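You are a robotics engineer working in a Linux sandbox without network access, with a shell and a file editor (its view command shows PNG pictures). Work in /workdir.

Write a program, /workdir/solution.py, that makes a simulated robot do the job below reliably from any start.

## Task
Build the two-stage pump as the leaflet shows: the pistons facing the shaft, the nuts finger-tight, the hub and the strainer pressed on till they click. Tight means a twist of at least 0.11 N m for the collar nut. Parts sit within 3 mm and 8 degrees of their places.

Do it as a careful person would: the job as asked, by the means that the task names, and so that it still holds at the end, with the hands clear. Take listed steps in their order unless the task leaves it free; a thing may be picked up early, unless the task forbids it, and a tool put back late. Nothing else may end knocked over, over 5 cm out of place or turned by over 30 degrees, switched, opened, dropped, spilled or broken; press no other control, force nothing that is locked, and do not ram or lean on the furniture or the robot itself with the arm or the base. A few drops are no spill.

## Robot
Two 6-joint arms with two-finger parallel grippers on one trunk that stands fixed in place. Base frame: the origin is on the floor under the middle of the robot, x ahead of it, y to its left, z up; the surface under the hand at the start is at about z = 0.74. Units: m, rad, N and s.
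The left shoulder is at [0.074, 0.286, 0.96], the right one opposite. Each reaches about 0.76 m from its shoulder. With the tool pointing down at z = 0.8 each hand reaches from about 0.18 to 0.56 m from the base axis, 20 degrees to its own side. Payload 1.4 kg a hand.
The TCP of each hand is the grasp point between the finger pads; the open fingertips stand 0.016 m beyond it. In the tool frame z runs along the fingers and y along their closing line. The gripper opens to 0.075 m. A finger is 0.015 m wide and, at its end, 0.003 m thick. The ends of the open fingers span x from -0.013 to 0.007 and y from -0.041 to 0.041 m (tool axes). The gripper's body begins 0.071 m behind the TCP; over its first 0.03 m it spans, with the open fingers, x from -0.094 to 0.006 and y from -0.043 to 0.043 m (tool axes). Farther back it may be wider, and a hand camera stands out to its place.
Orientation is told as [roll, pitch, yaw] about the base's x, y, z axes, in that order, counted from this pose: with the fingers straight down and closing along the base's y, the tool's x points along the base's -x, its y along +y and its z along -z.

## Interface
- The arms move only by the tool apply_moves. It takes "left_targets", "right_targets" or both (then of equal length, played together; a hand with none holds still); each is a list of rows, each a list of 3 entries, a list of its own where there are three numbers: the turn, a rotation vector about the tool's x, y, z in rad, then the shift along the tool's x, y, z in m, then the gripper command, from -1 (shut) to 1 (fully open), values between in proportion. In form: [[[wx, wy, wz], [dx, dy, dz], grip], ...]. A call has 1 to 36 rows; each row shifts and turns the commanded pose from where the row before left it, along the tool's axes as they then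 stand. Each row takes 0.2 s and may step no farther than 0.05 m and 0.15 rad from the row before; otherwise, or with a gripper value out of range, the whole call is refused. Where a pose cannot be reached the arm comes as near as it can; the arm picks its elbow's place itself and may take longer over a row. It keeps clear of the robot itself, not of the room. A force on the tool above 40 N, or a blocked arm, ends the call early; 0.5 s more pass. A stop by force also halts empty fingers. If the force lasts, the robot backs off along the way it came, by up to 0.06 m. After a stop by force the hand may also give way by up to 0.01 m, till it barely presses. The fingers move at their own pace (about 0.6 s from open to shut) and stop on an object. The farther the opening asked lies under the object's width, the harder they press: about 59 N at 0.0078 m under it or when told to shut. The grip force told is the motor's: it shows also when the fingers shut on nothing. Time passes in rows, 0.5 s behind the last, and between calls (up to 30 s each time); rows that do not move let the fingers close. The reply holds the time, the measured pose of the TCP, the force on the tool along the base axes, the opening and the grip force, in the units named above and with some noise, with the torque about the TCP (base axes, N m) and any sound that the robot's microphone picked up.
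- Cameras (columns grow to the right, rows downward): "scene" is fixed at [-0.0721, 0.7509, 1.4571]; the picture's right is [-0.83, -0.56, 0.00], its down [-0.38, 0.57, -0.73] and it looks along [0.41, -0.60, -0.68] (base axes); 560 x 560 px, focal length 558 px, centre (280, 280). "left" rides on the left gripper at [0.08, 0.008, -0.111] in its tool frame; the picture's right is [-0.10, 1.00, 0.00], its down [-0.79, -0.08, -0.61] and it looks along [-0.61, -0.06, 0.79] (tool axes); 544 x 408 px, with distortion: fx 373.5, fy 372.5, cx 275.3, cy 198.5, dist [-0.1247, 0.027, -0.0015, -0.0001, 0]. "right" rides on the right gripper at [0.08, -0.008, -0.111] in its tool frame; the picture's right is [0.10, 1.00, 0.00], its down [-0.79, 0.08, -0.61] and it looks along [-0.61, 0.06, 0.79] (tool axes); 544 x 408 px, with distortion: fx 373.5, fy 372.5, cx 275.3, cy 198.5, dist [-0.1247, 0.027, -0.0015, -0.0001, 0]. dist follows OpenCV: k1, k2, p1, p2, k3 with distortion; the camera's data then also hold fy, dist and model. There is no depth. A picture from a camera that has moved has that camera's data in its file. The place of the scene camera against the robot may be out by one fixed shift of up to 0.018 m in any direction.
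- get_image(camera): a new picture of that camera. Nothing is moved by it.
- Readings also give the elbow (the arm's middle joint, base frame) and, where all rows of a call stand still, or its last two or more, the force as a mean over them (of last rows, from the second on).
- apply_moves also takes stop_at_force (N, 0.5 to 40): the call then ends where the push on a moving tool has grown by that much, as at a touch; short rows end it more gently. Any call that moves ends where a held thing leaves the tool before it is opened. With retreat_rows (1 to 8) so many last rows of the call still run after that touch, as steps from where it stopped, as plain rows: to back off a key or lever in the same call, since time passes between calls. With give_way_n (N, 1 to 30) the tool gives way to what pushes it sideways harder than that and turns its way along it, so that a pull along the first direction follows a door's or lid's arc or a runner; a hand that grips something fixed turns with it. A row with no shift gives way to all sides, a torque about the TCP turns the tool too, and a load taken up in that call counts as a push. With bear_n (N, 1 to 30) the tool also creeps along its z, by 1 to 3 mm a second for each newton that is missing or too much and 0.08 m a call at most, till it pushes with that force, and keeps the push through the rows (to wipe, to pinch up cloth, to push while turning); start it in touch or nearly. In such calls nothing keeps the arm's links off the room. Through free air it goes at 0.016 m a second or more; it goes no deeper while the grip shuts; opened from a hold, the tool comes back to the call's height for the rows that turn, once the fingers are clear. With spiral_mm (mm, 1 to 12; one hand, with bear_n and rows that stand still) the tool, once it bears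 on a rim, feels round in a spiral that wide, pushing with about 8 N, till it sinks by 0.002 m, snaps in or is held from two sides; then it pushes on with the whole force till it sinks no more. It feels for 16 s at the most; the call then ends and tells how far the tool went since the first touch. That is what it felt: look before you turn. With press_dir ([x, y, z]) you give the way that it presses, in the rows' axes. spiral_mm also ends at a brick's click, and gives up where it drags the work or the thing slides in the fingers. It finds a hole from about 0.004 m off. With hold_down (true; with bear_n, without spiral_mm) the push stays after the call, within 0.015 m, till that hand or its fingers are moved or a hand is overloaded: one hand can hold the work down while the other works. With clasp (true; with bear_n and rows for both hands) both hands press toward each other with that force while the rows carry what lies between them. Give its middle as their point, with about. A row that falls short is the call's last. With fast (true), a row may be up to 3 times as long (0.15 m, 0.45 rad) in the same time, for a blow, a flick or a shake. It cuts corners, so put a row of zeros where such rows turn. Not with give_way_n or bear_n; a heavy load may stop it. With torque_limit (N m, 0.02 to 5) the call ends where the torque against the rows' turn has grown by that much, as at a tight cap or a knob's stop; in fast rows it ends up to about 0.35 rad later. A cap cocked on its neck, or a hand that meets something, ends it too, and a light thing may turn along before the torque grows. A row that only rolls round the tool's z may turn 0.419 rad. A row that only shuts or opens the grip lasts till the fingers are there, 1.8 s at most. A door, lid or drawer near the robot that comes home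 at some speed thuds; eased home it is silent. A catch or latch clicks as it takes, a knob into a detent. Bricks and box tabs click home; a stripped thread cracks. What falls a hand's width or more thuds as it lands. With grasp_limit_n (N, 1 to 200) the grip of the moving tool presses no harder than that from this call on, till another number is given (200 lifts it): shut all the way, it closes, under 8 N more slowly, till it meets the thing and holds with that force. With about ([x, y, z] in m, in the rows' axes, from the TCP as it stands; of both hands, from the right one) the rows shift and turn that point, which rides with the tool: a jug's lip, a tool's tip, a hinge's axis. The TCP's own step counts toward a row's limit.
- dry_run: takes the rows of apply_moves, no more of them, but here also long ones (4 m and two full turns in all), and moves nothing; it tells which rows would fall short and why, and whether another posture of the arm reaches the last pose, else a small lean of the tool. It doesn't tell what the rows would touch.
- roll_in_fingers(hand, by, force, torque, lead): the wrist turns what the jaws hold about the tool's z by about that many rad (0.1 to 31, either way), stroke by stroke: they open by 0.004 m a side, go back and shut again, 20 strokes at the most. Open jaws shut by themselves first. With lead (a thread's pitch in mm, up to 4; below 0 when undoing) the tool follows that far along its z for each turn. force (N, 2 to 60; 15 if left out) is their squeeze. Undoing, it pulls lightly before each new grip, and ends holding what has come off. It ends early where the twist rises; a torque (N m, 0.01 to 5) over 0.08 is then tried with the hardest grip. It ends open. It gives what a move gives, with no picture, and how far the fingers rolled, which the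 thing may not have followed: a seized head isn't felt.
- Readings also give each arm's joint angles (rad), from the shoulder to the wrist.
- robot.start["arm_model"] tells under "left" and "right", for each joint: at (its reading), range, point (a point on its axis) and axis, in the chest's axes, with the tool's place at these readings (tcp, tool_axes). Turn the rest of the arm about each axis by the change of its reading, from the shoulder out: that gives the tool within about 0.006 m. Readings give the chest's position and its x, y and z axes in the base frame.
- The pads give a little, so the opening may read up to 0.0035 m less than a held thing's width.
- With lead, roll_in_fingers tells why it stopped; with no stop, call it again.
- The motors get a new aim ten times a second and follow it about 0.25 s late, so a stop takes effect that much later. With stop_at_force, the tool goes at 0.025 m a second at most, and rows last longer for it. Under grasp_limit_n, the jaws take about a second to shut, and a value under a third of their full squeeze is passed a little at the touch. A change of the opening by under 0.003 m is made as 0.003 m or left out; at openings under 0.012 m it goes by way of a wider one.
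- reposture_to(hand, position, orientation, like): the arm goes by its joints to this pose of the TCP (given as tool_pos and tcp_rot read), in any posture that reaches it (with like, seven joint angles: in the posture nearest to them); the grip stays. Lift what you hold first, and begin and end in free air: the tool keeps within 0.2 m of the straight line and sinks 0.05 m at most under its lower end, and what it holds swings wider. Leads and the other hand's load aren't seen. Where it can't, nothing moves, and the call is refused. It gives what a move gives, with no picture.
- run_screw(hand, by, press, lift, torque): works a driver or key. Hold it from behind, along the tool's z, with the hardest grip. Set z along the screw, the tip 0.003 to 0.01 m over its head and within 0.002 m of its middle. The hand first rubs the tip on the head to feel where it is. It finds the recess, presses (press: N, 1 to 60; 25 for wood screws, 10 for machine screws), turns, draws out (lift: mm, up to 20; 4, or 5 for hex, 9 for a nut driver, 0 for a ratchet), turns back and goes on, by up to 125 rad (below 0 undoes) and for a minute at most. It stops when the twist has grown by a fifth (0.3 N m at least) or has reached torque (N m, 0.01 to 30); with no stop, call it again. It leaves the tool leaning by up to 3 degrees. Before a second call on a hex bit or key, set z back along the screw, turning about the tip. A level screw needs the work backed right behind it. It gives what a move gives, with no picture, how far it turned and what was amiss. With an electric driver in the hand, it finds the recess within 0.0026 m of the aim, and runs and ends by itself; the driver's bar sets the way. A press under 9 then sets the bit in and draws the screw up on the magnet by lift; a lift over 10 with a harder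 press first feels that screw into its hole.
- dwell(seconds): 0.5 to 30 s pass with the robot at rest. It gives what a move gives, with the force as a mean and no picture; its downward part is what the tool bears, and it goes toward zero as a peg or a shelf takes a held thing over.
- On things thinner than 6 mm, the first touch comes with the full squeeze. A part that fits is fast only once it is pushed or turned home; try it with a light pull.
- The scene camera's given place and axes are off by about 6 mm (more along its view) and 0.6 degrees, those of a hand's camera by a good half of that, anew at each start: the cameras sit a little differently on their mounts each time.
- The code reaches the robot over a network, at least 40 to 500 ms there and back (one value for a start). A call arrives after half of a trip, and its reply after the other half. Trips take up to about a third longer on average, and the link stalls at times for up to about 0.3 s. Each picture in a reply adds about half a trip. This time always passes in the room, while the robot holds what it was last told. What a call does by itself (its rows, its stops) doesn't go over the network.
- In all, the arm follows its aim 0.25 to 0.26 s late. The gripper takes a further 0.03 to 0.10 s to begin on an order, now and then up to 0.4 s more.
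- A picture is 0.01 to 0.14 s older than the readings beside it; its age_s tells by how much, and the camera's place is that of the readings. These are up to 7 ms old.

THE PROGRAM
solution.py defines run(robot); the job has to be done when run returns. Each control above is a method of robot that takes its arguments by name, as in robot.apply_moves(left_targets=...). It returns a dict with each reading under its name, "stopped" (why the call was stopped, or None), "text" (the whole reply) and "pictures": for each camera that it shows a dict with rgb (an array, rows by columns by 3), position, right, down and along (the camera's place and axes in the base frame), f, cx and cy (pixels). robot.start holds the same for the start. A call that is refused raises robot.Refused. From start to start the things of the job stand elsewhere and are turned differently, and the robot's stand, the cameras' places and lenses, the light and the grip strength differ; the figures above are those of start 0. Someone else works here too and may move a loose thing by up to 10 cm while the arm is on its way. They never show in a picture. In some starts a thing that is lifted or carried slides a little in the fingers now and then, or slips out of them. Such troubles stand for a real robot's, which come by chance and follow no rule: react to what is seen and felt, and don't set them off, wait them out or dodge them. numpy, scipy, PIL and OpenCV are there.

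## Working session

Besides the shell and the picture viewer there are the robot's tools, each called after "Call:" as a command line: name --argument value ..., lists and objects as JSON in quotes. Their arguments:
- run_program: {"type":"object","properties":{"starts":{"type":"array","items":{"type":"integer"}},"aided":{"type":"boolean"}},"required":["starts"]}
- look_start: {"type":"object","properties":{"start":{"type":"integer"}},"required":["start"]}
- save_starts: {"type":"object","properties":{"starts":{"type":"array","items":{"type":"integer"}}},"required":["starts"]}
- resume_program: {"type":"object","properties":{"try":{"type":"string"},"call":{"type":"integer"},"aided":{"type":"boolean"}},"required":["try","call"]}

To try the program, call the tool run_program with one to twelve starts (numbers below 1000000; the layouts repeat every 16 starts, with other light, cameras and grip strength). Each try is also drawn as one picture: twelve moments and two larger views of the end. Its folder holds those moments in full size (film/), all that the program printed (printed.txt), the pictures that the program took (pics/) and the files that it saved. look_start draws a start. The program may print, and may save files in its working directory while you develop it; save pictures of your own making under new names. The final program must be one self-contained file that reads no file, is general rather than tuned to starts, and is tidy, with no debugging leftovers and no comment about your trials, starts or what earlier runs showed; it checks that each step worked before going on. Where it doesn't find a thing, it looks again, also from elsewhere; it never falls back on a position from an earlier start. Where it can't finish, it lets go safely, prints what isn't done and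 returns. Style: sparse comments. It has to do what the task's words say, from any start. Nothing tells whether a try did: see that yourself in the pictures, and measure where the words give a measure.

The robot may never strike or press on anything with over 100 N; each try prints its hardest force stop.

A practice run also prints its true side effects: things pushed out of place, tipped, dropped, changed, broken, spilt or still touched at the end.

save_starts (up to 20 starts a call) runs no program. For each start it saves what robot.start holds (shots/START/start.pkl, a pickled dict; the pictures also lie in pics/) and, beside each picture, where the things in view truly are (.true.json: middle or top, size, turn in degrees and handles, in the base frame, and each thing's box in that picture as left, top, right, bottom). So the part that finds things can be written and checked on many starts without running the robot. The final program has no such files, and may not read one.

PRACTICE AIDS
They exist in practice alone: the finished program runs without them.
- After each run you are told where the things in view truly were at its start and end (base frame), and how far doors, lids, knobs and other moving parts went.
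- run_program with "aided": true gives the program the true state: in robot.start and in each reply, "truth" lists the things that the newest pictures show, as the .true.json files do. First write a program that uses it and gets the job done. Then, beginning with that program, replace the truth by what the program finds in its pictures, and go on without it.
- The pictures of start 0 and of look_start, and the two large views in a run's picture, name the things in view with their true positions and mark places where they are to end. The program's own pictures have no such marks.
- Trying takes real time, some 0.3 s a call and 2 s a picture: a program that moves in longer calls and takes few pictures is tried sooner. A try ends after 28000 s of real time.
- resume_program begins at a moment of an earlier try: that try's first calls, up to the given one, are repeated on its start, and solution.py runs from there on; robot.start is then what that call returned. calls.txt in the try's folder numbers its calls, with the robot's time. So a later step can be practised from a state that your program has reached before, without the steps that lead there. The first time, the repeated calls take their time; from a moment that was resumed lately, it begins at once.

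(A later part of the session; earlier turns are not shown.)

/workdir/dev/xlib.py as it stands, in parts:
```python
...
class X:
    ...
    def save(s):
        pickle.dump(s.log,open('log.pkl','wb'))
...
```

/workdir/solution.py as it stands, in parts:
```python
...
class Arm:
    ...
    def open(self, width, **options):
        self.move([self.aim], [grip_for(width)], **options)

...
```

Call:
run_program --starts '[187,188,189,190,191,192,193,194,195,196]'

```text
start 187: the program ran to its end; ended at 1447 s after 692 calls; force stops 0; side effects: none; picture: runs/068_start187/film.png
truly, at the start (base frame, m): drive shaft middle [0.446, -0.183, 0.753], turned 176.0 degrees; idler gear middle [0.295, -0.152, 0.761], turned -137.0 degrees; port plate middle [0.27, 0.396, 0.749], turned 84.0 degrees; eccentric bearing middle [0.524, -0.015, 0.747], turned -92.0 degrees; piston element middle [0.297, 0.05, 0.753], turned -142.0 degrees; piston element middle [0.299, -0.432, 0.753], turned 24.0 degrees; piston element middle [0.481, -0.372, 0.753], turned 36.0 degrees; bearing carrier middle [0.424, 0.43, 0.749], turned -124.0 degrees; shaft bearing middle [0.53, -0.186, 0.745], turned -10.0 degrees; bronze spacer middle [0.271, -0.015, 0.745], turned -78.0 degrees; drive spider middle [0.198, -0.274, 0.745], turned 15.0 degrees; collar nut middle [0.259, -0.221, 0.748], turned -166.0 degrees; collar nut middle [0.455, -0.28, 0.748], turned 173.0 degrees; collar nut middle [0.61, -0.231, 0.748], turned 69.0 degrees; coupling hub middle [0.394, -0.292, 0.752], turned 76.0 degrees; suction strainer middle [0.214, 0.078, 0.766], turned 4.0 degrees
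truly, at the end (base frame, m): drive shaft middle [0.4, 0.0, 0.811], turned 18.0 degrees; idler gear middle [0.4, -0.03, 0.781], turned -108.0 degrees; port plate middle [0.401, 0.0, 0.793], turned -90.0 degrees; piston element middle [0.364, -0.021, 0.805], turned -150.0 degrees; piston element middle [0.4, 0.042, 0.805], turned 91.0 degrees; piston element middle [0.437, -0.021, 0.805], turned -29.0 degrees; bearing carrier middle [0.41, -0.006, 0.828], turned 150.0 degrees; shaft bearing middle [0.401, 0.0, 0.832], turned 17.0 degrees; bronze spacer middle [0.401, 0.0, 0.842], turned -24.0 degrees; drive spider middle [0.4, 0.001, 0.868], turned -179.0 degrees; collar nut middle [0.359, -0.024, 0.834], turned 130.0 degrees; collar nut middle [0.441, -0.024, 0.834], turned 55.0 degrees; collar nut middle [0.4, 0.047, 0.834], turned 56.0 degrees; coupling hub middle [0.4, 0.0, 0.861], turned 122.0 degrees; suction strainer middle [0.312, 0.0, 0.799], turned 53.0 degrees; gear board middle [0.39, 0.19, 0.75], turned -90.0 degrees
The pump is built.

start 188: the program ran to its end; ended at 1257 s after 794 calls; force stops 0; side effects: none; picture: runs/068_start188/film.png
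truly, at the start (base frame, m): drive shaft middle [0.486, 0.17, 0.771], turned -178.0 degrees; idler gear middle [0.654, -0.015, 0.761], turned -80.0 degrees; port plate middle [0.348, 0.415, 0.749], turned -23.0 degrees; eccentric bearing middle [0.394, -0.054, 0.747], turned 55.0 degrees; piston element middle [0.287, -0.397, 0.753], turned 85.0 degrees; piston element middle [0.302, -0.274, 0.753], turned -80.0 degrees; piston element middle [0.512, -0.24, 0.753], turned -139.0 degrees; bearing carrier middle [0.53, 0.399, 0.749], turned -177.0 degrees; shaft bearing middle [0.579, -0.204, 0.745], turned -141.0 degrees; bronze spacer middle [0.517, -0.302, 0.745], turned -131.0 degrees; drive spider middle [0.617, -0.351, 0.745], turned 123.0 degrees; collar nut middle [0.285, -0.057, 0.748], turned 138.0 degrees; collar nut middle [0.363, -0.283, 0.748], turned 98.0 degrees; collar nut middle [0.318, -0.135, 0.748], turned 137.0 degrees; coupling hub middle [0.458, -0.443, 0.752], turned 50.0 degrees; suction strainer middle [0.501, 0.279, 0.766], turned -10.0 degrees
truly, at the end (base frame, m): port plate middle [0.5, 0.0, 0.793], turned -90.0 degrees; piston element middle [0.5, 0.042, 0.805], turned 90.0 degrees; piston element middle [0.464, -0.021, 0.805], turned -150.0 degrees; bearing carrier middle [0.511, -0.006, 0.828], turned 150.0 degrees; shaft bearing middle [0.5, 0.0, 0.832], turned -127.0 degrees; bronze spacer middle [0.5, 0.0, 0.842], turned -109.0 degrees; drive spider middle [0.5, 0.001, 0.868], turned 167.0 degrees; collar nut middle [0.5, 0.047, 0.834], turned 77.0 degrees; collar nut middle [0.459, -0.024, 0.834], turned -3.0 degrees; coupling hub middle [0.5, 0.0, 0.861], turned 107.0 degrees; suction strainer middle [0.412, 0.0,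 0.799], turned -55.0 degrees
The pump is built.

start 189: the program ran to its end; ended at 1413 s after 789 calls; force stops 0; side effects: none; picture: runs/068_start189/film.png
truly, at the start (base frame, m): drive shaft middle [0.267, 0.073, 0.79], turned 112.0 degrees; idler gear middle [0.528, 0.068, 0.771], turned 133.0 degrees; port plate middle [0.306, 0.505, 0.749], turned -30.0 degrees; eccentric bearing middle [0.4, -0.282, 0.747], turned 95.0 degrees; piston element middle [0.346, -0.103, 0.753], turned 3.0 degrees; piston element middle [0.243, -0.084, 0.753], turned -86.0 degrees; piston element middle [0.306, -0.342, 0.753], turned 159.0 degrees; bearing carrier middle [0.566, 0.382, 0.749], turned -139.0 degrees; shaft bearing middle [0.427, -0.174, 0.745], turned 92.0 degrees; bronze spacer middle [0.665, -0.138, 0.745], turned 12.0 degrees; drive spider middle [0.354, -0.218, 0.745], turned -168.0 degrees; collar nut middle [0.326, -0.024, 0.748], turned -146.0 degrees; collar nut middle [0.29, -0.069, 0.748], turned -178.0 degrees; collar nut middle [0.479, -0.219, 0.748], turned -15.0 degrees; coupling hub middle [0.51, -0.142, 0.752], turned 56.0 degrees; suction strainer middle [0.452, -0.059, 0.766], turned -60.0 degrees
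truly, at the end (base frame, m): drive shaft middle [0.45, 0.05, 0.811], turned 132.0 degrees; port plate middle [0.45, 0.05, 0.793], turned -89.0 degrees; eccentric bearing middle [0.449, 0.051, 0.809], turned 128.0 degrees; piston element middle [0.449, 0.092, 0.805], turned 90.0 degrees; piston element middle [0.414, 0.029, 0.805], turned -151.0 degrees; bearing carrier middle [0.46, 0.044, 0.828], turned 150.0 degrees; drive spider middle [0.451, 0.05, 0.868], turned -154.0 degrees; collar nut middle [0.491, 0.026, 0.834], turned 136.0 degrees; collar nut middle [0.45, 0.097, 0.834], turned 52.0 degrees; collar nut middle [0.409, 0.026, 0.834], turned -108.0 degrees; coupling hub middle [0.45, 0.05, 0.861], turned 86.0 degrees; suction strainer middle [0.362, 0.05, 0.799], turned 35.0 degrees; gear board middle [0.44, 0.24, 0.75], turned -90.0 degrees
The pump is built.

start 190: the program ran to its end; ended at 1428 s after 722 calls; force stops 0; side effects: none; picture: runs/068_start190/film.png
truly, at the start (base frame, m): drive shaft middle [0.227, 0.158, 0.79], turned 148.0 degrees; idler gear middle [0.548, 0.054, 0.761], turned 108.0 degrees; port plate middle [0.286, 0.496, 0.749], turned 122.0 degrees; eccentric bearing middle [0.397, -0.045, 0.747], turned 6.0 degrees; piston element middle [0.461, -0.041, 0.753], turned -49.0 degrees; piston element middle [0.32, -0.213, 0.753], turned -37.0 degrees; piston element middle [0.549, -0.282, 0.753], turned -162.0 degrees; bearing carrier middle [0.502, 0.439, 0.749], turned -40.0 degrees; shaft bearing middle [0.545, 0.093, 0.745], turned 174.0 degrees; bronze spacer middle [0.284, -0.121, 0.745], turned -106.0 degrees; drive spider middle [0.538, -0.023, 0.745], turned -85.0 degrees; collar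 nut middle [0.352, -0.262, 0.748], turned -139.0 degrees; collar nut middle [0.359, -0.11, 0.748], turned -127.0 degrees; collar nut middle [0.55, -0.142, 0.748], turned 19.0 degrees; coupling hub middle [0.55, 0.253, 0.752], turned -149.0 degrees; suction strainer middle [0.218, 0.028, 0.766], turned -68.0 degrees
truly, at the end (base frame, m): idler gear middle [0.4, 0.07, 0.781], turned 145.0 degrees; port plate middle [0.4, 0.1, 0.793], turned -90.0 degrees; eccentric bearing middle [0.399, 0.101, 0.809], turned 65.0 degrees; piston element middle [0.437, 0.079, 0.805], turned -30.0 degrees; piston element middle [0.4, 0.142, 0.805], turned 92.0 degrees; piston element middle [0.363, 0.079, 0.805], turned -150.0 degrees; bearing carrier middle [0.4, 0.111, 0.828], turned -90.0 degrees; shaft bearing middle [0.4, 0.1, 0.832], turned -178.0 degrees; bronze spacer middle [0.4, 0.1, 0.842], turned -12.0 degrees; drive spider middle [0.4, 0.1, 0.868], turned -115.0 degrees; collar nut middle [0.359, 0.076, 0.834], turned 144.0 degrees; collar nut middle [0.441, 0.076, 0.834], turned -50.0 degrees; collar nut middle [0.4, 0.147, 0.834], turned -91.0 degrees; coupling hub middle [0.4, 0.1, 0.861], turned -175.0 degrees; suction strainer middle [0.312, 0.1, 0.799], turned 49.0 degrees; gear board middle [0.39, 0.29, 0.75], turned -90.0 degrees
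The pump is built.

start 191: the program ran to its end; ended at 1324 s after 769 calls; force stops 0; side effects: none; picture: runs/068_start191/film.png
truly, at the start (base frame, m): drive shaft middle [0.422, -0.229, 0.753], turned -22.0 degrees; idler gear middle [0.634, 0.028, 0.761], turned -23.0 degrees; port plate middle [0.331, 0.332, 0.749], turned 59.0 degrees; eccentric bearing middle [0.387, -0.48, 0.747], turned -78.0 degrees; piston element middle [0.391, -0.324, 0.753], turned 169.0 degrees; piston element middle [0.505, -0.296, 0.753], turned 113.0 degrees; piston element middle [0.44, -0.377, 0.753], turned 146.0 degrees; bearing carrier middle [0.498, 0.296, 0.749], turned 123.0 degrees; shaft bearing middle [0.587, -0.173, 0.745], turned 146.0 degrees; bronze spacer middle [0.612, -0.299, 0.745], turned -60.0 degrees; drive spider middle [0.337, -0.156, 0.745], turned 94.0 degrees; collar nut middle [0.285, -0.086, 0.748], turned 145.0 degrees; collar nut middle [0.303, -0.29, 0.748], turned -83.0 degrees; collar nut middle [0.548, -0.081, 0.748], turned -25.0 degrees; coupling hub middle [0.484, -0.209, 0.752], turned -34.0 degrees; suction strainer middle [0.388, 0.008, 0.776], turned 109.0 degrees
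truly, at the end (base frame, m): drive shaft middle [0.45, -0.05, 0.811], turned -90.0 degrees; port plate middle [0.45, -0.049, 0.793], turned -90.0 degrees; eccentric bearing middle [0.45, -0.051, 0.809], turned -1.0 degrees; piston element middle [0.413, -0.071, 0.805], turned -150.0 degrees; piston element middle [0.449, -0.008, 0.805], turned 90.0 degrees; piston element middle [0.486, -0.071, 0.805], turned -29.0 degrees; bearing carrier middle [0.44, -0.056, 0.828], turned 31.0 degrees; shaft bearing middle [0.45, -0.05, 0.832], turned 170.0 degrees; bronze spacer middle [0.45, -0.05, 0.842], turned -47.0 degrees; drive spider middle [0.449, -0.05, 0.868], turned 108.0 degrees; collar nut middle [0.491, -0.074, 0.834], turned -4.0 degrees; coupling hub middle [0.45, -0.05, 0.861], turned -13.0 degrees
Trying again: the port plate has slipped out.
The pump is built.

start 192: the program ran to its end; ended at 1362 s after 836 calls; force stops 0; side effects: none; picture: runs/068_start192/film.png
truly, at the start (base frame, m): drive shaft middle [0.294, 0.129, 0.79], turned 65.0 degrees; idler gear middle [0.321, 0.374, 0.761], turned 130.0 degrees; port plate middle [0.28, 0.492, 0.749], turned -88.0 degrees; eccentric bearing middle [0.313, -0.054, 0.747], turned 33.0 degrees; piston element middle [0.382, 0.215, 0.753], turned 21.0 degrees; piston element middle [0.342, -0.166, 0.753], turned -36.0 degrees; piston element middle [0.601, -0.124, 0.753], turned 172.0 degrees; bearing carrier middle [0.457, 0.439, 0.749], turned 111.0 degrees; shaft bearing middle [0.471, -0.149, 0.745], turned -145.0 degrees; bronze spacer middle [0.408, -0.377, 0.745], turned 14.0 degrees; drive spider middle [0.625, 0.061, 0.745], turned 163.0 degrees; collar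 nut middle [0.482, -0.05, 0.748], turned 54.0 degrees; collar nut middle [0.408, -0.242, 0.748], turned 174.0 degrees; collar nut middle [0.653, -0.078, 0.748], turned 11.0 degrees; coupling hub middle [0.276, 0.036, 0.752], turned 98.0 degrees; suction strainer middle [0.254, 0.24, 0.766], turned -84.0 degrees
truly, at the end (base frame, m): idler gear middle [0.45, 0.07, 0.781], turned 36.0 degrees; port plate middle [0.45, 0.1, 0.793], turned -90.0 degrees; piston element middle [0.486, 0.079, 0.805], turned -30.0 degrees; piston element middle [0.414, 0.079, 0.805], turned -150.0 degrees; bearing carrier middle [0.44, 0.093, 0.828], turned 30.0 degrees; shaft bearing middle [0.45, 0.1, 0.832], turned -124.0 degrees; drive spider middle [0.45, 0.099, 0.868], turned -57.0 degrees; collar nut middle [0.491, 0.076, 0.834], turned -72.0 degrees; collar nut middle [0.409, 0.076, 0.834], turned 95.0 degrees; collar nut middle [0.45, 0.147, 0.834], turned -49.0 degrees; coupling hub middle [0.45, 0.1, 0.861], turned 123.0 degrees; suction strainer middle [0.362, 0.1, 0.799], turned 175.0 degrees; gear board middle [0.44, 0.29, 0.75], turned -90.0 degrees
The pump is built.

start 193: the program ran to its end; ended at 1284 s after 785 calls; force stops 0; side effects: none; picture: runs/068_start193/film.png
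truly, at the start (base frame, m): drive shaft middle [0.481, 0.058, 0.8], turned 165.0 degrees; idler gear middle [0.359, 0.12, 0.771], turned -23.0 degrees; port plate middle [0.251, 0.393, 0.749], turned 65.0 degrees; eccentric bearing middle [0.513, -0.123, 0.747], turned -61.0 degrees; piston element middle [0.211, 0.192, 0.753], turned 47.0 degrees; piston element middle [0.436, -0.154, 0.753], turned 28.0 degrees; piston element middle [0.397, -0.313, 0.753], turned -128.0 degrees; bearing carrier middle [0.48, 0.397, 0.749], turned 33.0 degrees; shaft bearing middle [0.238, -0.216, 0.745], turned -124.0 degrees; bronze spacer middle [0.341, -0.243, 0.745], turned -125.0 degrees; drive spider middle [0.532, -0.228, 0.745], turned -144.0 degrees; collar nut middle [0.466, -0.296, 0.748], turned -27.0 degrees; collar nut middle [0.258, 0.124, 0.748], turned -143.0 degrees; collar nut middle [0.387, -0.091, 0.748], turned 0.0 degrees; coupling hub middle [0.546, 0.01, 0.752], turned 136.0 degrees; suction strainer middle [0.559, 0.173, 0.766], turned -85.0 degrees
truly, at the end (base frame, m): port plate middle [0.4, 0.05, 0.793], turned -90.0 degrees; piston element middle [0.364, 0.029, 0.805], turned -150.0 degrees; piston element middle [0.4, 0.092, 0.805], turned 91.0 degrees; bearing carrier middle [0.39, 0.044, 0.828], turned 30.0 degrees; shaft bearing middle [0.4, 0.05, 0.832], turned -145.0 degrees; drive spider middle [0.4, 0.05, 0.868], turned -96.0 degrees; collar nut middle [0.441, 0.026, 0.834], turned -109.0 degrees; collar nut middle [0.359, 0.026, 0.834], turned 161.0 degrees; collar nut middle [0.4, 0.097, 0.834], turned -141.0 degrees; coupling hub middle [0.4, 0.05, 0.861], turned 145.0 degrees; suction strainer middle [0.312, 0.05, 0.799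], turned -116.0 degrees; gear board middle [0.39, 0.24, 0.75], turned -90.0 degrees
Trying again: the drive spider isn't home.
The pump is built.

start 194: the program ran to its end; ended at 1651 s after 988 calls; force stops 0; side effects: none; picture: runs/068_start194/film.png
truly, at the start (base frame, m): drive shaft middle [0.605, 0.165, 0.79], turned 75.0 degrees; idler gear middle [0.276, -0.01, 0.761], turned 53.0 degrees; port plate middle [0.354, 0.367, 0.749], turned -74.0 degrees; eccentric bearing middle [0.384, -0.078, 0.747], turned 81.0 degrees; piston element middle [0.28, 0.193, 0.753], turned -62.0 degrees; piston element middle [0.418, -0.39, 0.753], turned -43.0 degrees; piston element middle [0.353, -0.173, 0.753], turned -76.0 degrees; bearing carrier middle [0.567, 0.422, 0.749], turned 84.0 degrees; shaft bearing middle [0.579, -0.057, 0.745], turned -5.0 degrees; bronze spacer middle [0.492, -0.139, 0.745], turned 177.0 degrees; drive spider middle [0.505, -0.227, 0.745], turned -55.0 degrees; collar nut middle [0.468, -0.343, 0.748], turned 170.0 degrees; collar nut middle [0.251, -0.275, 0.748], turned -115.0 degrees; collar nut middle [0.346, -0.021, 0.748], turned 88.0 degrees; coupling hub middle [0.353, -0.269, 0.752], turned -20.0 degrees; suction strainer middle [0.245, 0.302, 0.766], turned -105.0 degrees
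truly, at the end (base frame, m): port plate middle [0.45, 0.05, 0.793], turned -89.0 degrees; piston element middle [0.486, 0.029, 0.805], turned -30.0 degrees; piston element middle [0.45, 0.092, 0.805], turned 91.0 degrees; piston element middle [0.413, 0.029, 0.805], turned -150.0 degrees; bearing carrier middle [0.44, 0.044, 0.828], turned 30.0 degrees; shaft bearing middle [0.45, 0.05, 0.832], turned 63.0 degrees; drive spider middle [0.451, 0.05, 0.868], turned 20.0 degrees; collar nut middle [0.409, 0.026, 0.834], turned 86.0 degrees; collar nut middle [0.45, 0.097, 0.834], turned -94.0 degrees; collar nut middle [0.491, 0.026, 0.834], turned -109.0 degrees; coupling hub middle [0.45, 0.05, 0.861], turned 20.0 degrees; suction strainer middle [0.362, 0.05, 0.799], turned 102.0 degrees; gear board middle [0.44, 0.24, 0.75], turned -90.0 degrees
Trying again: the piston element has slipped out.
Trying again: the piston element has slipped out.
Trying again: the piston element has slipped out.
Trying again: the shaft bearing isn't seen in the hand.
Trying again: the suction strainer has slipped out.
Trying again: the left arm can't reach there.
The pump is built.

start 195: the program ran to its end; ended at 1262 s after 758 calls; force stops 0; side effects: none; picture: runs/068_start195/film.png
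truly, at the start (base frame, m): drive shaft middle [0.639, 0.323, 0.79], turned 78.0 degrees; idler gear middle [0.186, -0.061, 0.761], turned -23.0 degrees; port plate middle [0.373, 0.344, 0.749], turned -51.0 degrees; eccentric bearing middle [0.382, -0.162, 0.747], turned 130.0 degrees; piston element middle [0.37, -0.463, 0.753], turned -179.0 degrees; piston element middle [0.305, -0.138, 0.753], turned 104.0 degrees; piston element middle [0.2, 0.045, 0.753], turned 90.0 degrees; bearing carrier middle [0.22, 0.134, 0.749], turned 0.0 degrees; shaft bearing middle [0.374, 0.117, 0.745], turned -73.0 degrees; bronze spacer middle [0.46, -0.268, 0.745], turned -102.0 degrees; drive spider middle [0.465, -0.364, 0.745], turned 89.0 degrees; collar nut middle [0.288, -0.217, 0.748], turned -60.0 degrees; collar nut middle [0.572, -0.147, 0.748], turned 90.0 degrees; collar nut middle [0.231, -0.129, 0.748], turned -88.0 degrees; coupling hub middle [0.522, -0.062, 0.752], turned 102.0 degrees; suction strainer middle [0.636, 0.2, 0.766], turned 101.0 degrees
truly, at the end (base frame, m): port plate middle [0.4, 0.001, 0.793], turned -90.0 degrees; piston element middle [0.363, -0.021, 0.805], turned -150.0 degrees; piston element middle [0.4, 0.042, 0.805], turned 89.0 degrees; bearing carrier middle [0.4, 0.012, 0.828], turned -90.0 degrees; shaft bearing middle [0.4, 0.001, 0.832], turned -34.0 degrees; drive spider middle [0.4, 0.001, 0.868], turned 164.0 degrees; collar nut middle [0.441, -0.024, 0.834], turned 99.0 degrees; collar nut middle [0.4, 0.047, 0.834], turned 27.0 degrees; collar nut middle [0.359, -0.024, 0.834], turned -141.0 degrees; coupling hub middle [0.4, 0.0, 0.861], turned 104.0 degrees; suction strainer middle [0.312, 0.0, 0.799], turned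 81.0 degrees; gear board middle [0.39, 0.19, 0.75], turned -90.0 degrees
Trying again: the left arm can't reach there.
Trying again: the right arm can't reach there.
Trying again: the left arm can't reach there.
Trying again: the fingers meet something by the piston element.
Trying again: the piston element isn't seen in the hand.
The pump is built.

start 196: the program ran to its end; ended at 1374 s after 716 calls; force stops 0; side effects: none; picture: runs/068_start196/film.png
truly, at the start (base frame, m): drive shaft middle [0.263, 0.17, 0.79], turned -129.0 degrees; idler gear middle [0.542, 0.162, 0.761], turned -150.0 degrees; port plate middle [0.313, 0.368, 0.749], turned -11.0 degrees; eccentric bearing middle [0.6, 0.171, 0.747], turned 160.0 degrees; piston element middle [0.276, 0.097, 0.753], turned -139.0 degrees; piston element middle [0.469, -0.377, 0.753], turned -71.0 degrees; piston element middle [0.307, -0.133, 0.753], turned 56.0 degrees; bearing carrier middle [0.642, 0.323, 0.749], turned -14.0 degrees; shaft bearing middle [0.301, -0.006, 0.745], turned 162.0 degrees; bronze spacer middle [0.407, -0.068, 0.745], turned -94.0 degrees; drive spider middle [0.611, -0.329, 0.745], turned 125.0 degrees; collar nut middle [0.236, -0.232, 0.748], turned -69.0 degrees; collar nut middle [0.366, -0.264, 0.748], turned 158.0 degrees; collar nut middle [0.315, -0.195, 0.748], turned 119.0 degrees; coupling hub middle [0.493, -0.143, 0.752], turned -124.0 degrees; suction strainer middle [0.528, 0.004, 0.776], turned 23.0 degrees
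truly, at the end (base frame, m): idler gear middle [0.45, 0.02, 0.781], turned 114.0 degrees; port plate middle [0.451, 0.05, 0.793], turned -90.0 degrees; piston element middle [0.486, 0.029, 0.805], turned -30.0 degrees; piston element middle [0.451, 0.092, 0.805], turned 89.0 degrees; piston element middle [0.414, 0.028, 0.805], turned -150.0 degrees; bearing carrier middle [0.45, 0.061, 0.828], turned -90.0 degrees; shaft bearing middle [0.451, 0.05, 0.832], turned -180.0 degrees; drive spider middle [0.45, 0.049, 0.868], turned -160.0 degrees; collar nut middle [0.45, 0.097, 0.834], turned -143.0 degrees; collar nut middle [0.409, 0.026, 0.834], turned 60.0 degrees; collar nut middle [0.491, 0.026, 0.834], turned 10.0 degrees; coupling hub middle [0.45, 0.05, 0.861], turned -101.0 degrees; suction strainer middle [0.362, 0.05, 0.799], turned 151.0 degrees; gear board middle [0.44, 0.24, 0.75], turned -90.0 degrees
Trying again: the right arm can't reach there.
Trying again: the right arm can't reach there.
The pump is built.
```

```bash
cd /workdir; cmp solution.py /tmp/final_068.py && echo same; cmp solution.py runs/068_start187/solution.py && echo same_as_run; tail -3 runs/068_start191/calls.txt | cut -c1-200; for s in $(seq 187 196); do f=runs/068_start$s/calls.txt; echo $s snap $(grep -ci "snap" $f) torque $(grep -ci "torque.*stop\|stop.*torque\|twist" $f) pop $(grep -ci "pop\|crack" $f); done; python - <<'E'
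import glob
from PIL import Image, ImageDraw
W=Image.new('RGB',(5*340,4*255))
for i,s in enumerate(range(187,197)):
    p=sorted(glob.glob(f'runs/068_start{s}/pics/*.png'),key=lambda f:int(f.split('/')[-1].split('_')[0]))[-1]
    a=Image.open(p).convert('RGB').rotate(180).resize((340,255)); ImageDraw.Draw(a).text((4,4),str(s),fill=(255,255,0)); W.paste(a,(i%5*340,i//5*510))
    q=sorted(glob.glob(f'runs/068_start{s}/film/*'))[-1]; b=Image.open(q).convert('RGB'); b.thumbnail((340,255)); W.paste(b,(i%5*340,i//5*510+255))
W.save('tmp/v.png')
E
ls runs/068_start191/film
```

```text
same
same_as_run
767 1317.9 s apply_moves
768 1318.0 s get_image
769 1323.7 s apply_moves
187 snap 0 torque 0 pop 0
188 snap 0 torque 0 pop 0
189 snap 0 torque 0 pop 0
190 snap 0 torque 0 pop 0
191 snap 0 torque 0 pop 0
192 snap 0 torque 0 pop 0
193 snap 0 torque 0 pop 0
194 snap 0 torque 0 pop 0
195 snap 0 torque 0 pop 0
196 snap 0 torque 0 pop 0
00_0s.png
01_37s.png
02_78s.png
03_151s.png
04_228s.png
05_332s.png
06_414s.png
07_578s.png
08_790s.png
09_980s.png
10_1154s.png
11_1324s.png
```

View /workdir/tmp/v.png

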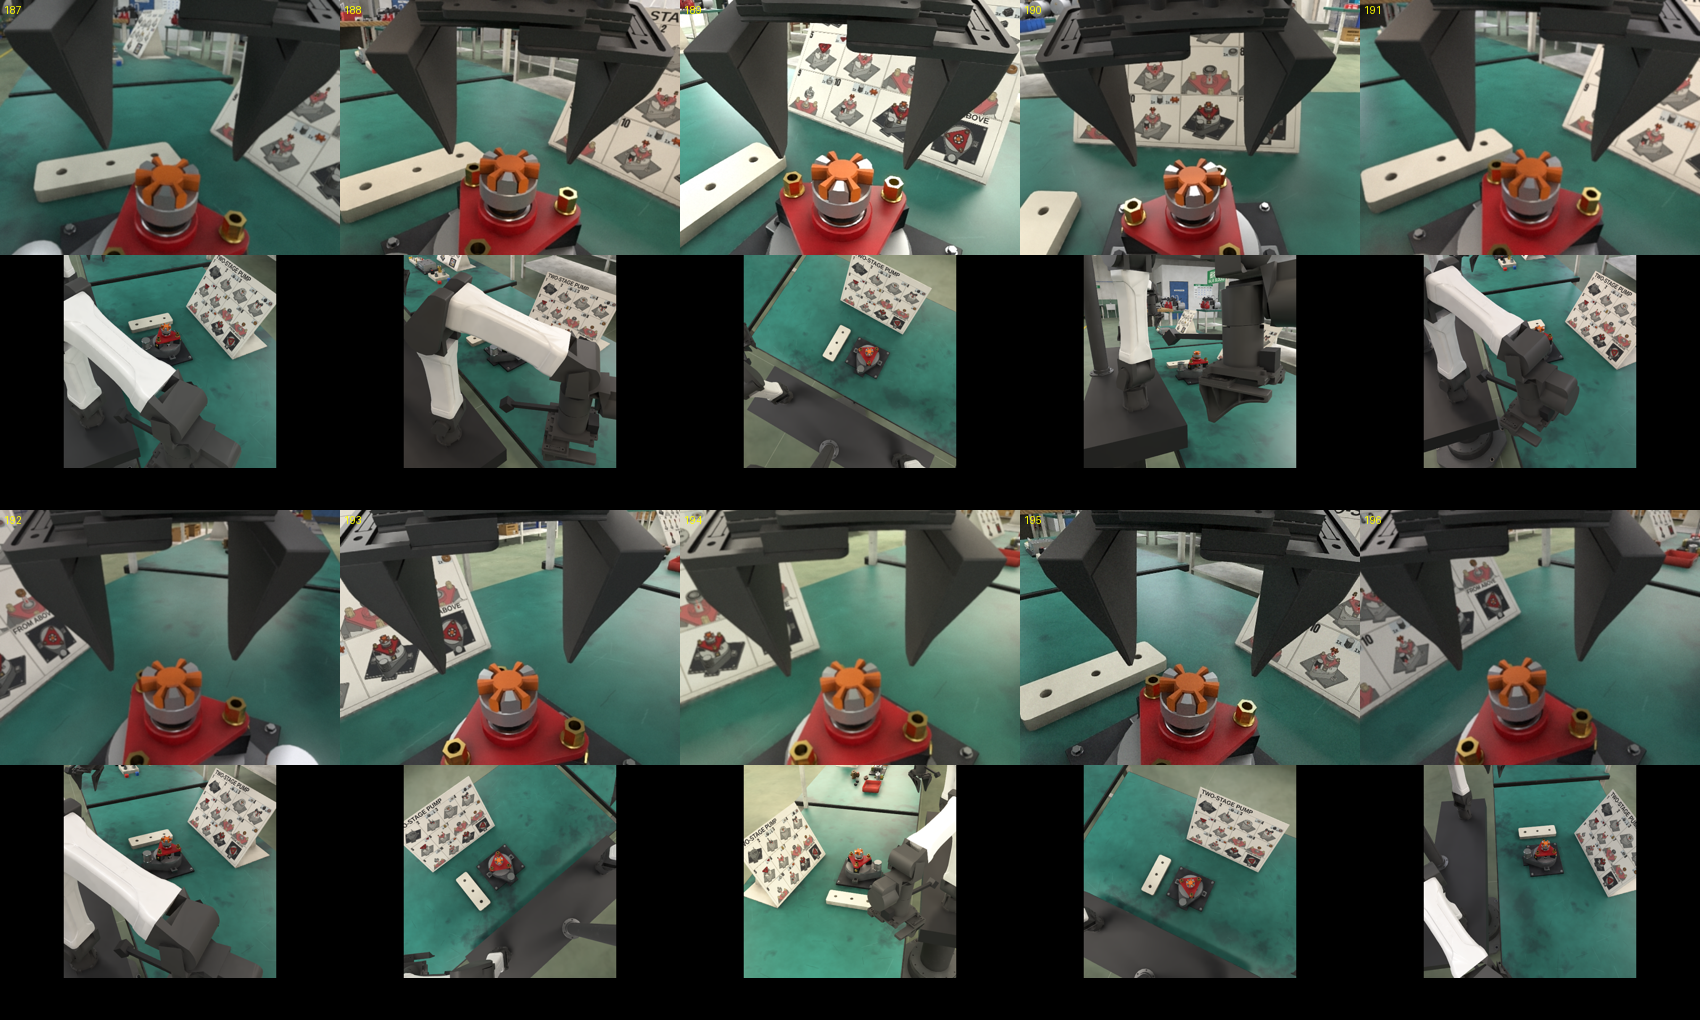

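View /workdir/runs/068_start191/film.png

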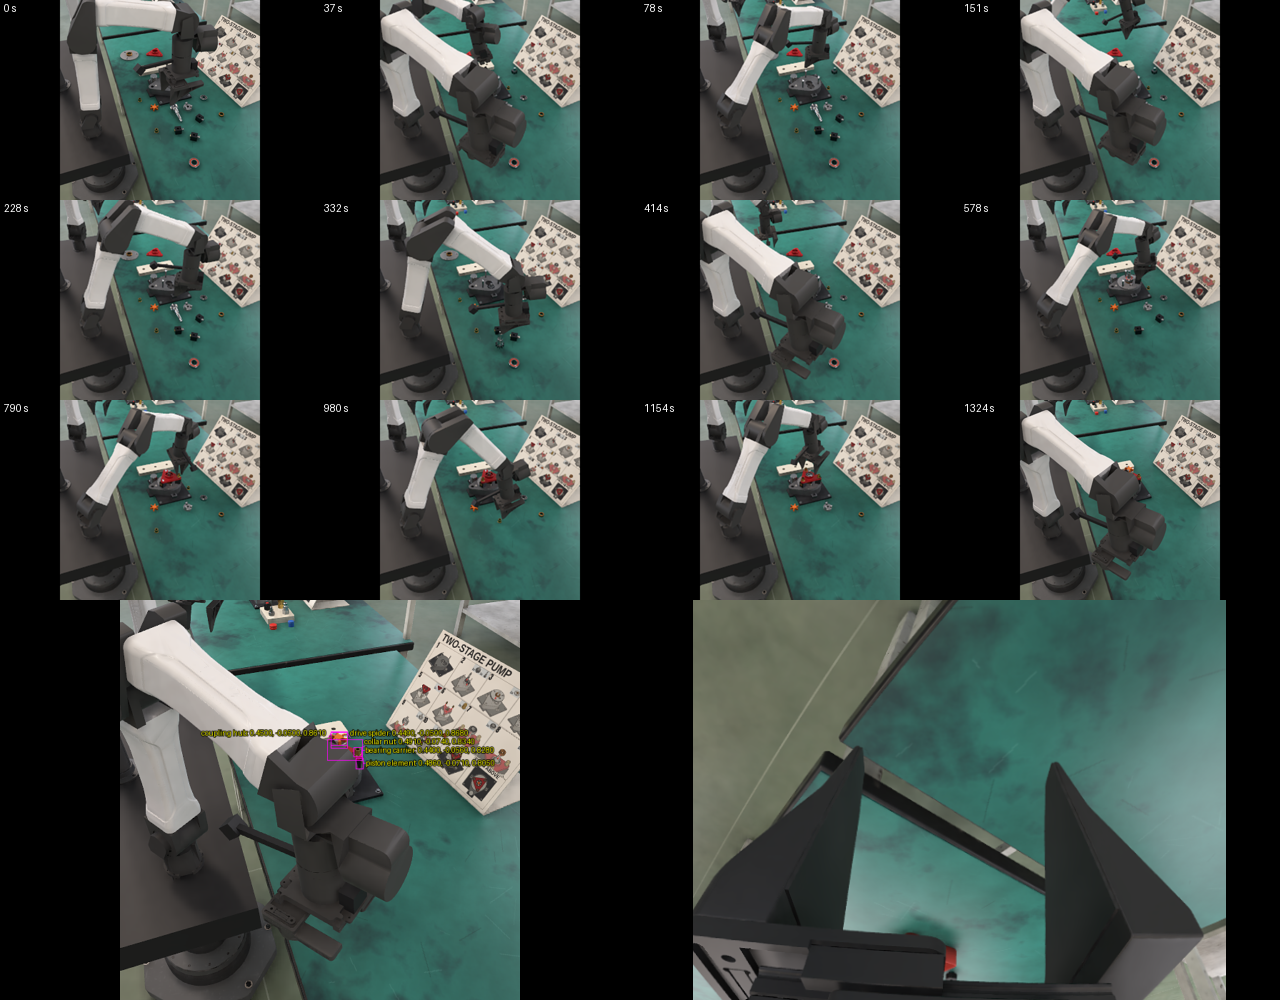

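```bash
cd /workdir; python - <<'E'
import glob
from PIL import Image, ImageDraw
W=Image.new('RGB',(4*400,3*300))
p=sorted(glob.glob('runs/068_start191/pics/*.png'),key=lambda f:int(f.split('/')[-1].split('_')[0]))[-12:]
for i,f in enumerate(p):
    a=Image.open(f).convert('RGB').rotate(180).resize((400,300)); ImageDraw.Draw(a).text((4,4),f.split('/')[-1],fill=(255,255,0)); W.paste(a,(i%4*400,i//4*300))
W.save('tmp/v.png')
E
grep -n "^TIGHT\|TIGHT =" solution.py; grep -n "open(\|pickle\|truth" solution.py | grep -v "arm.open\|self.open\|def open" | head -3
```

```text
(no output)
```

View /workdir/tmp/v.png

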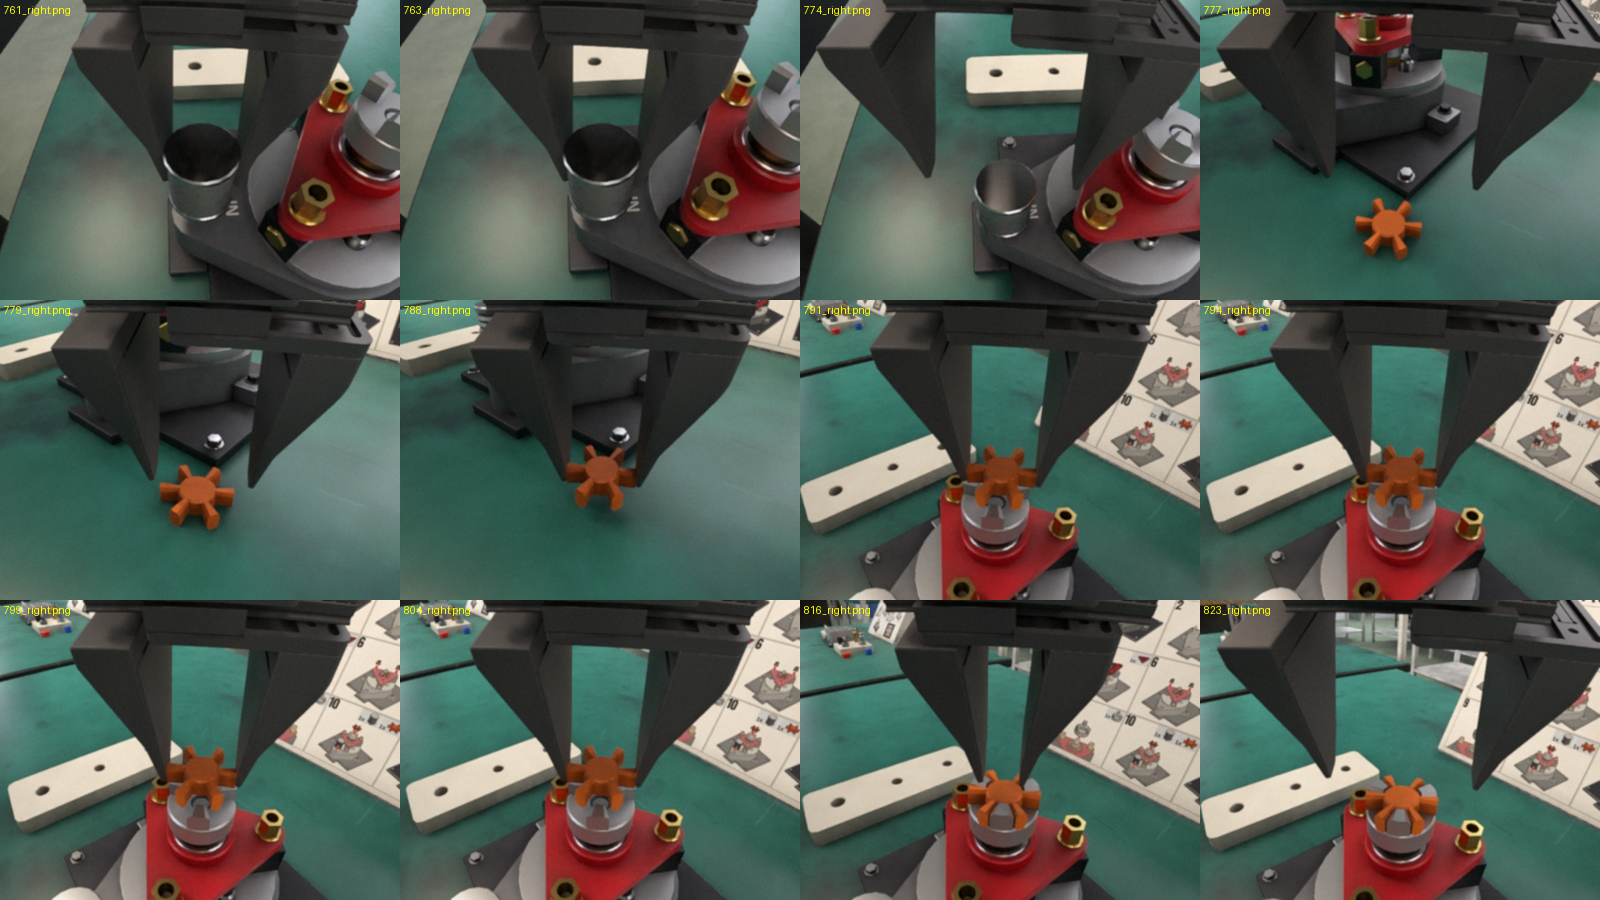

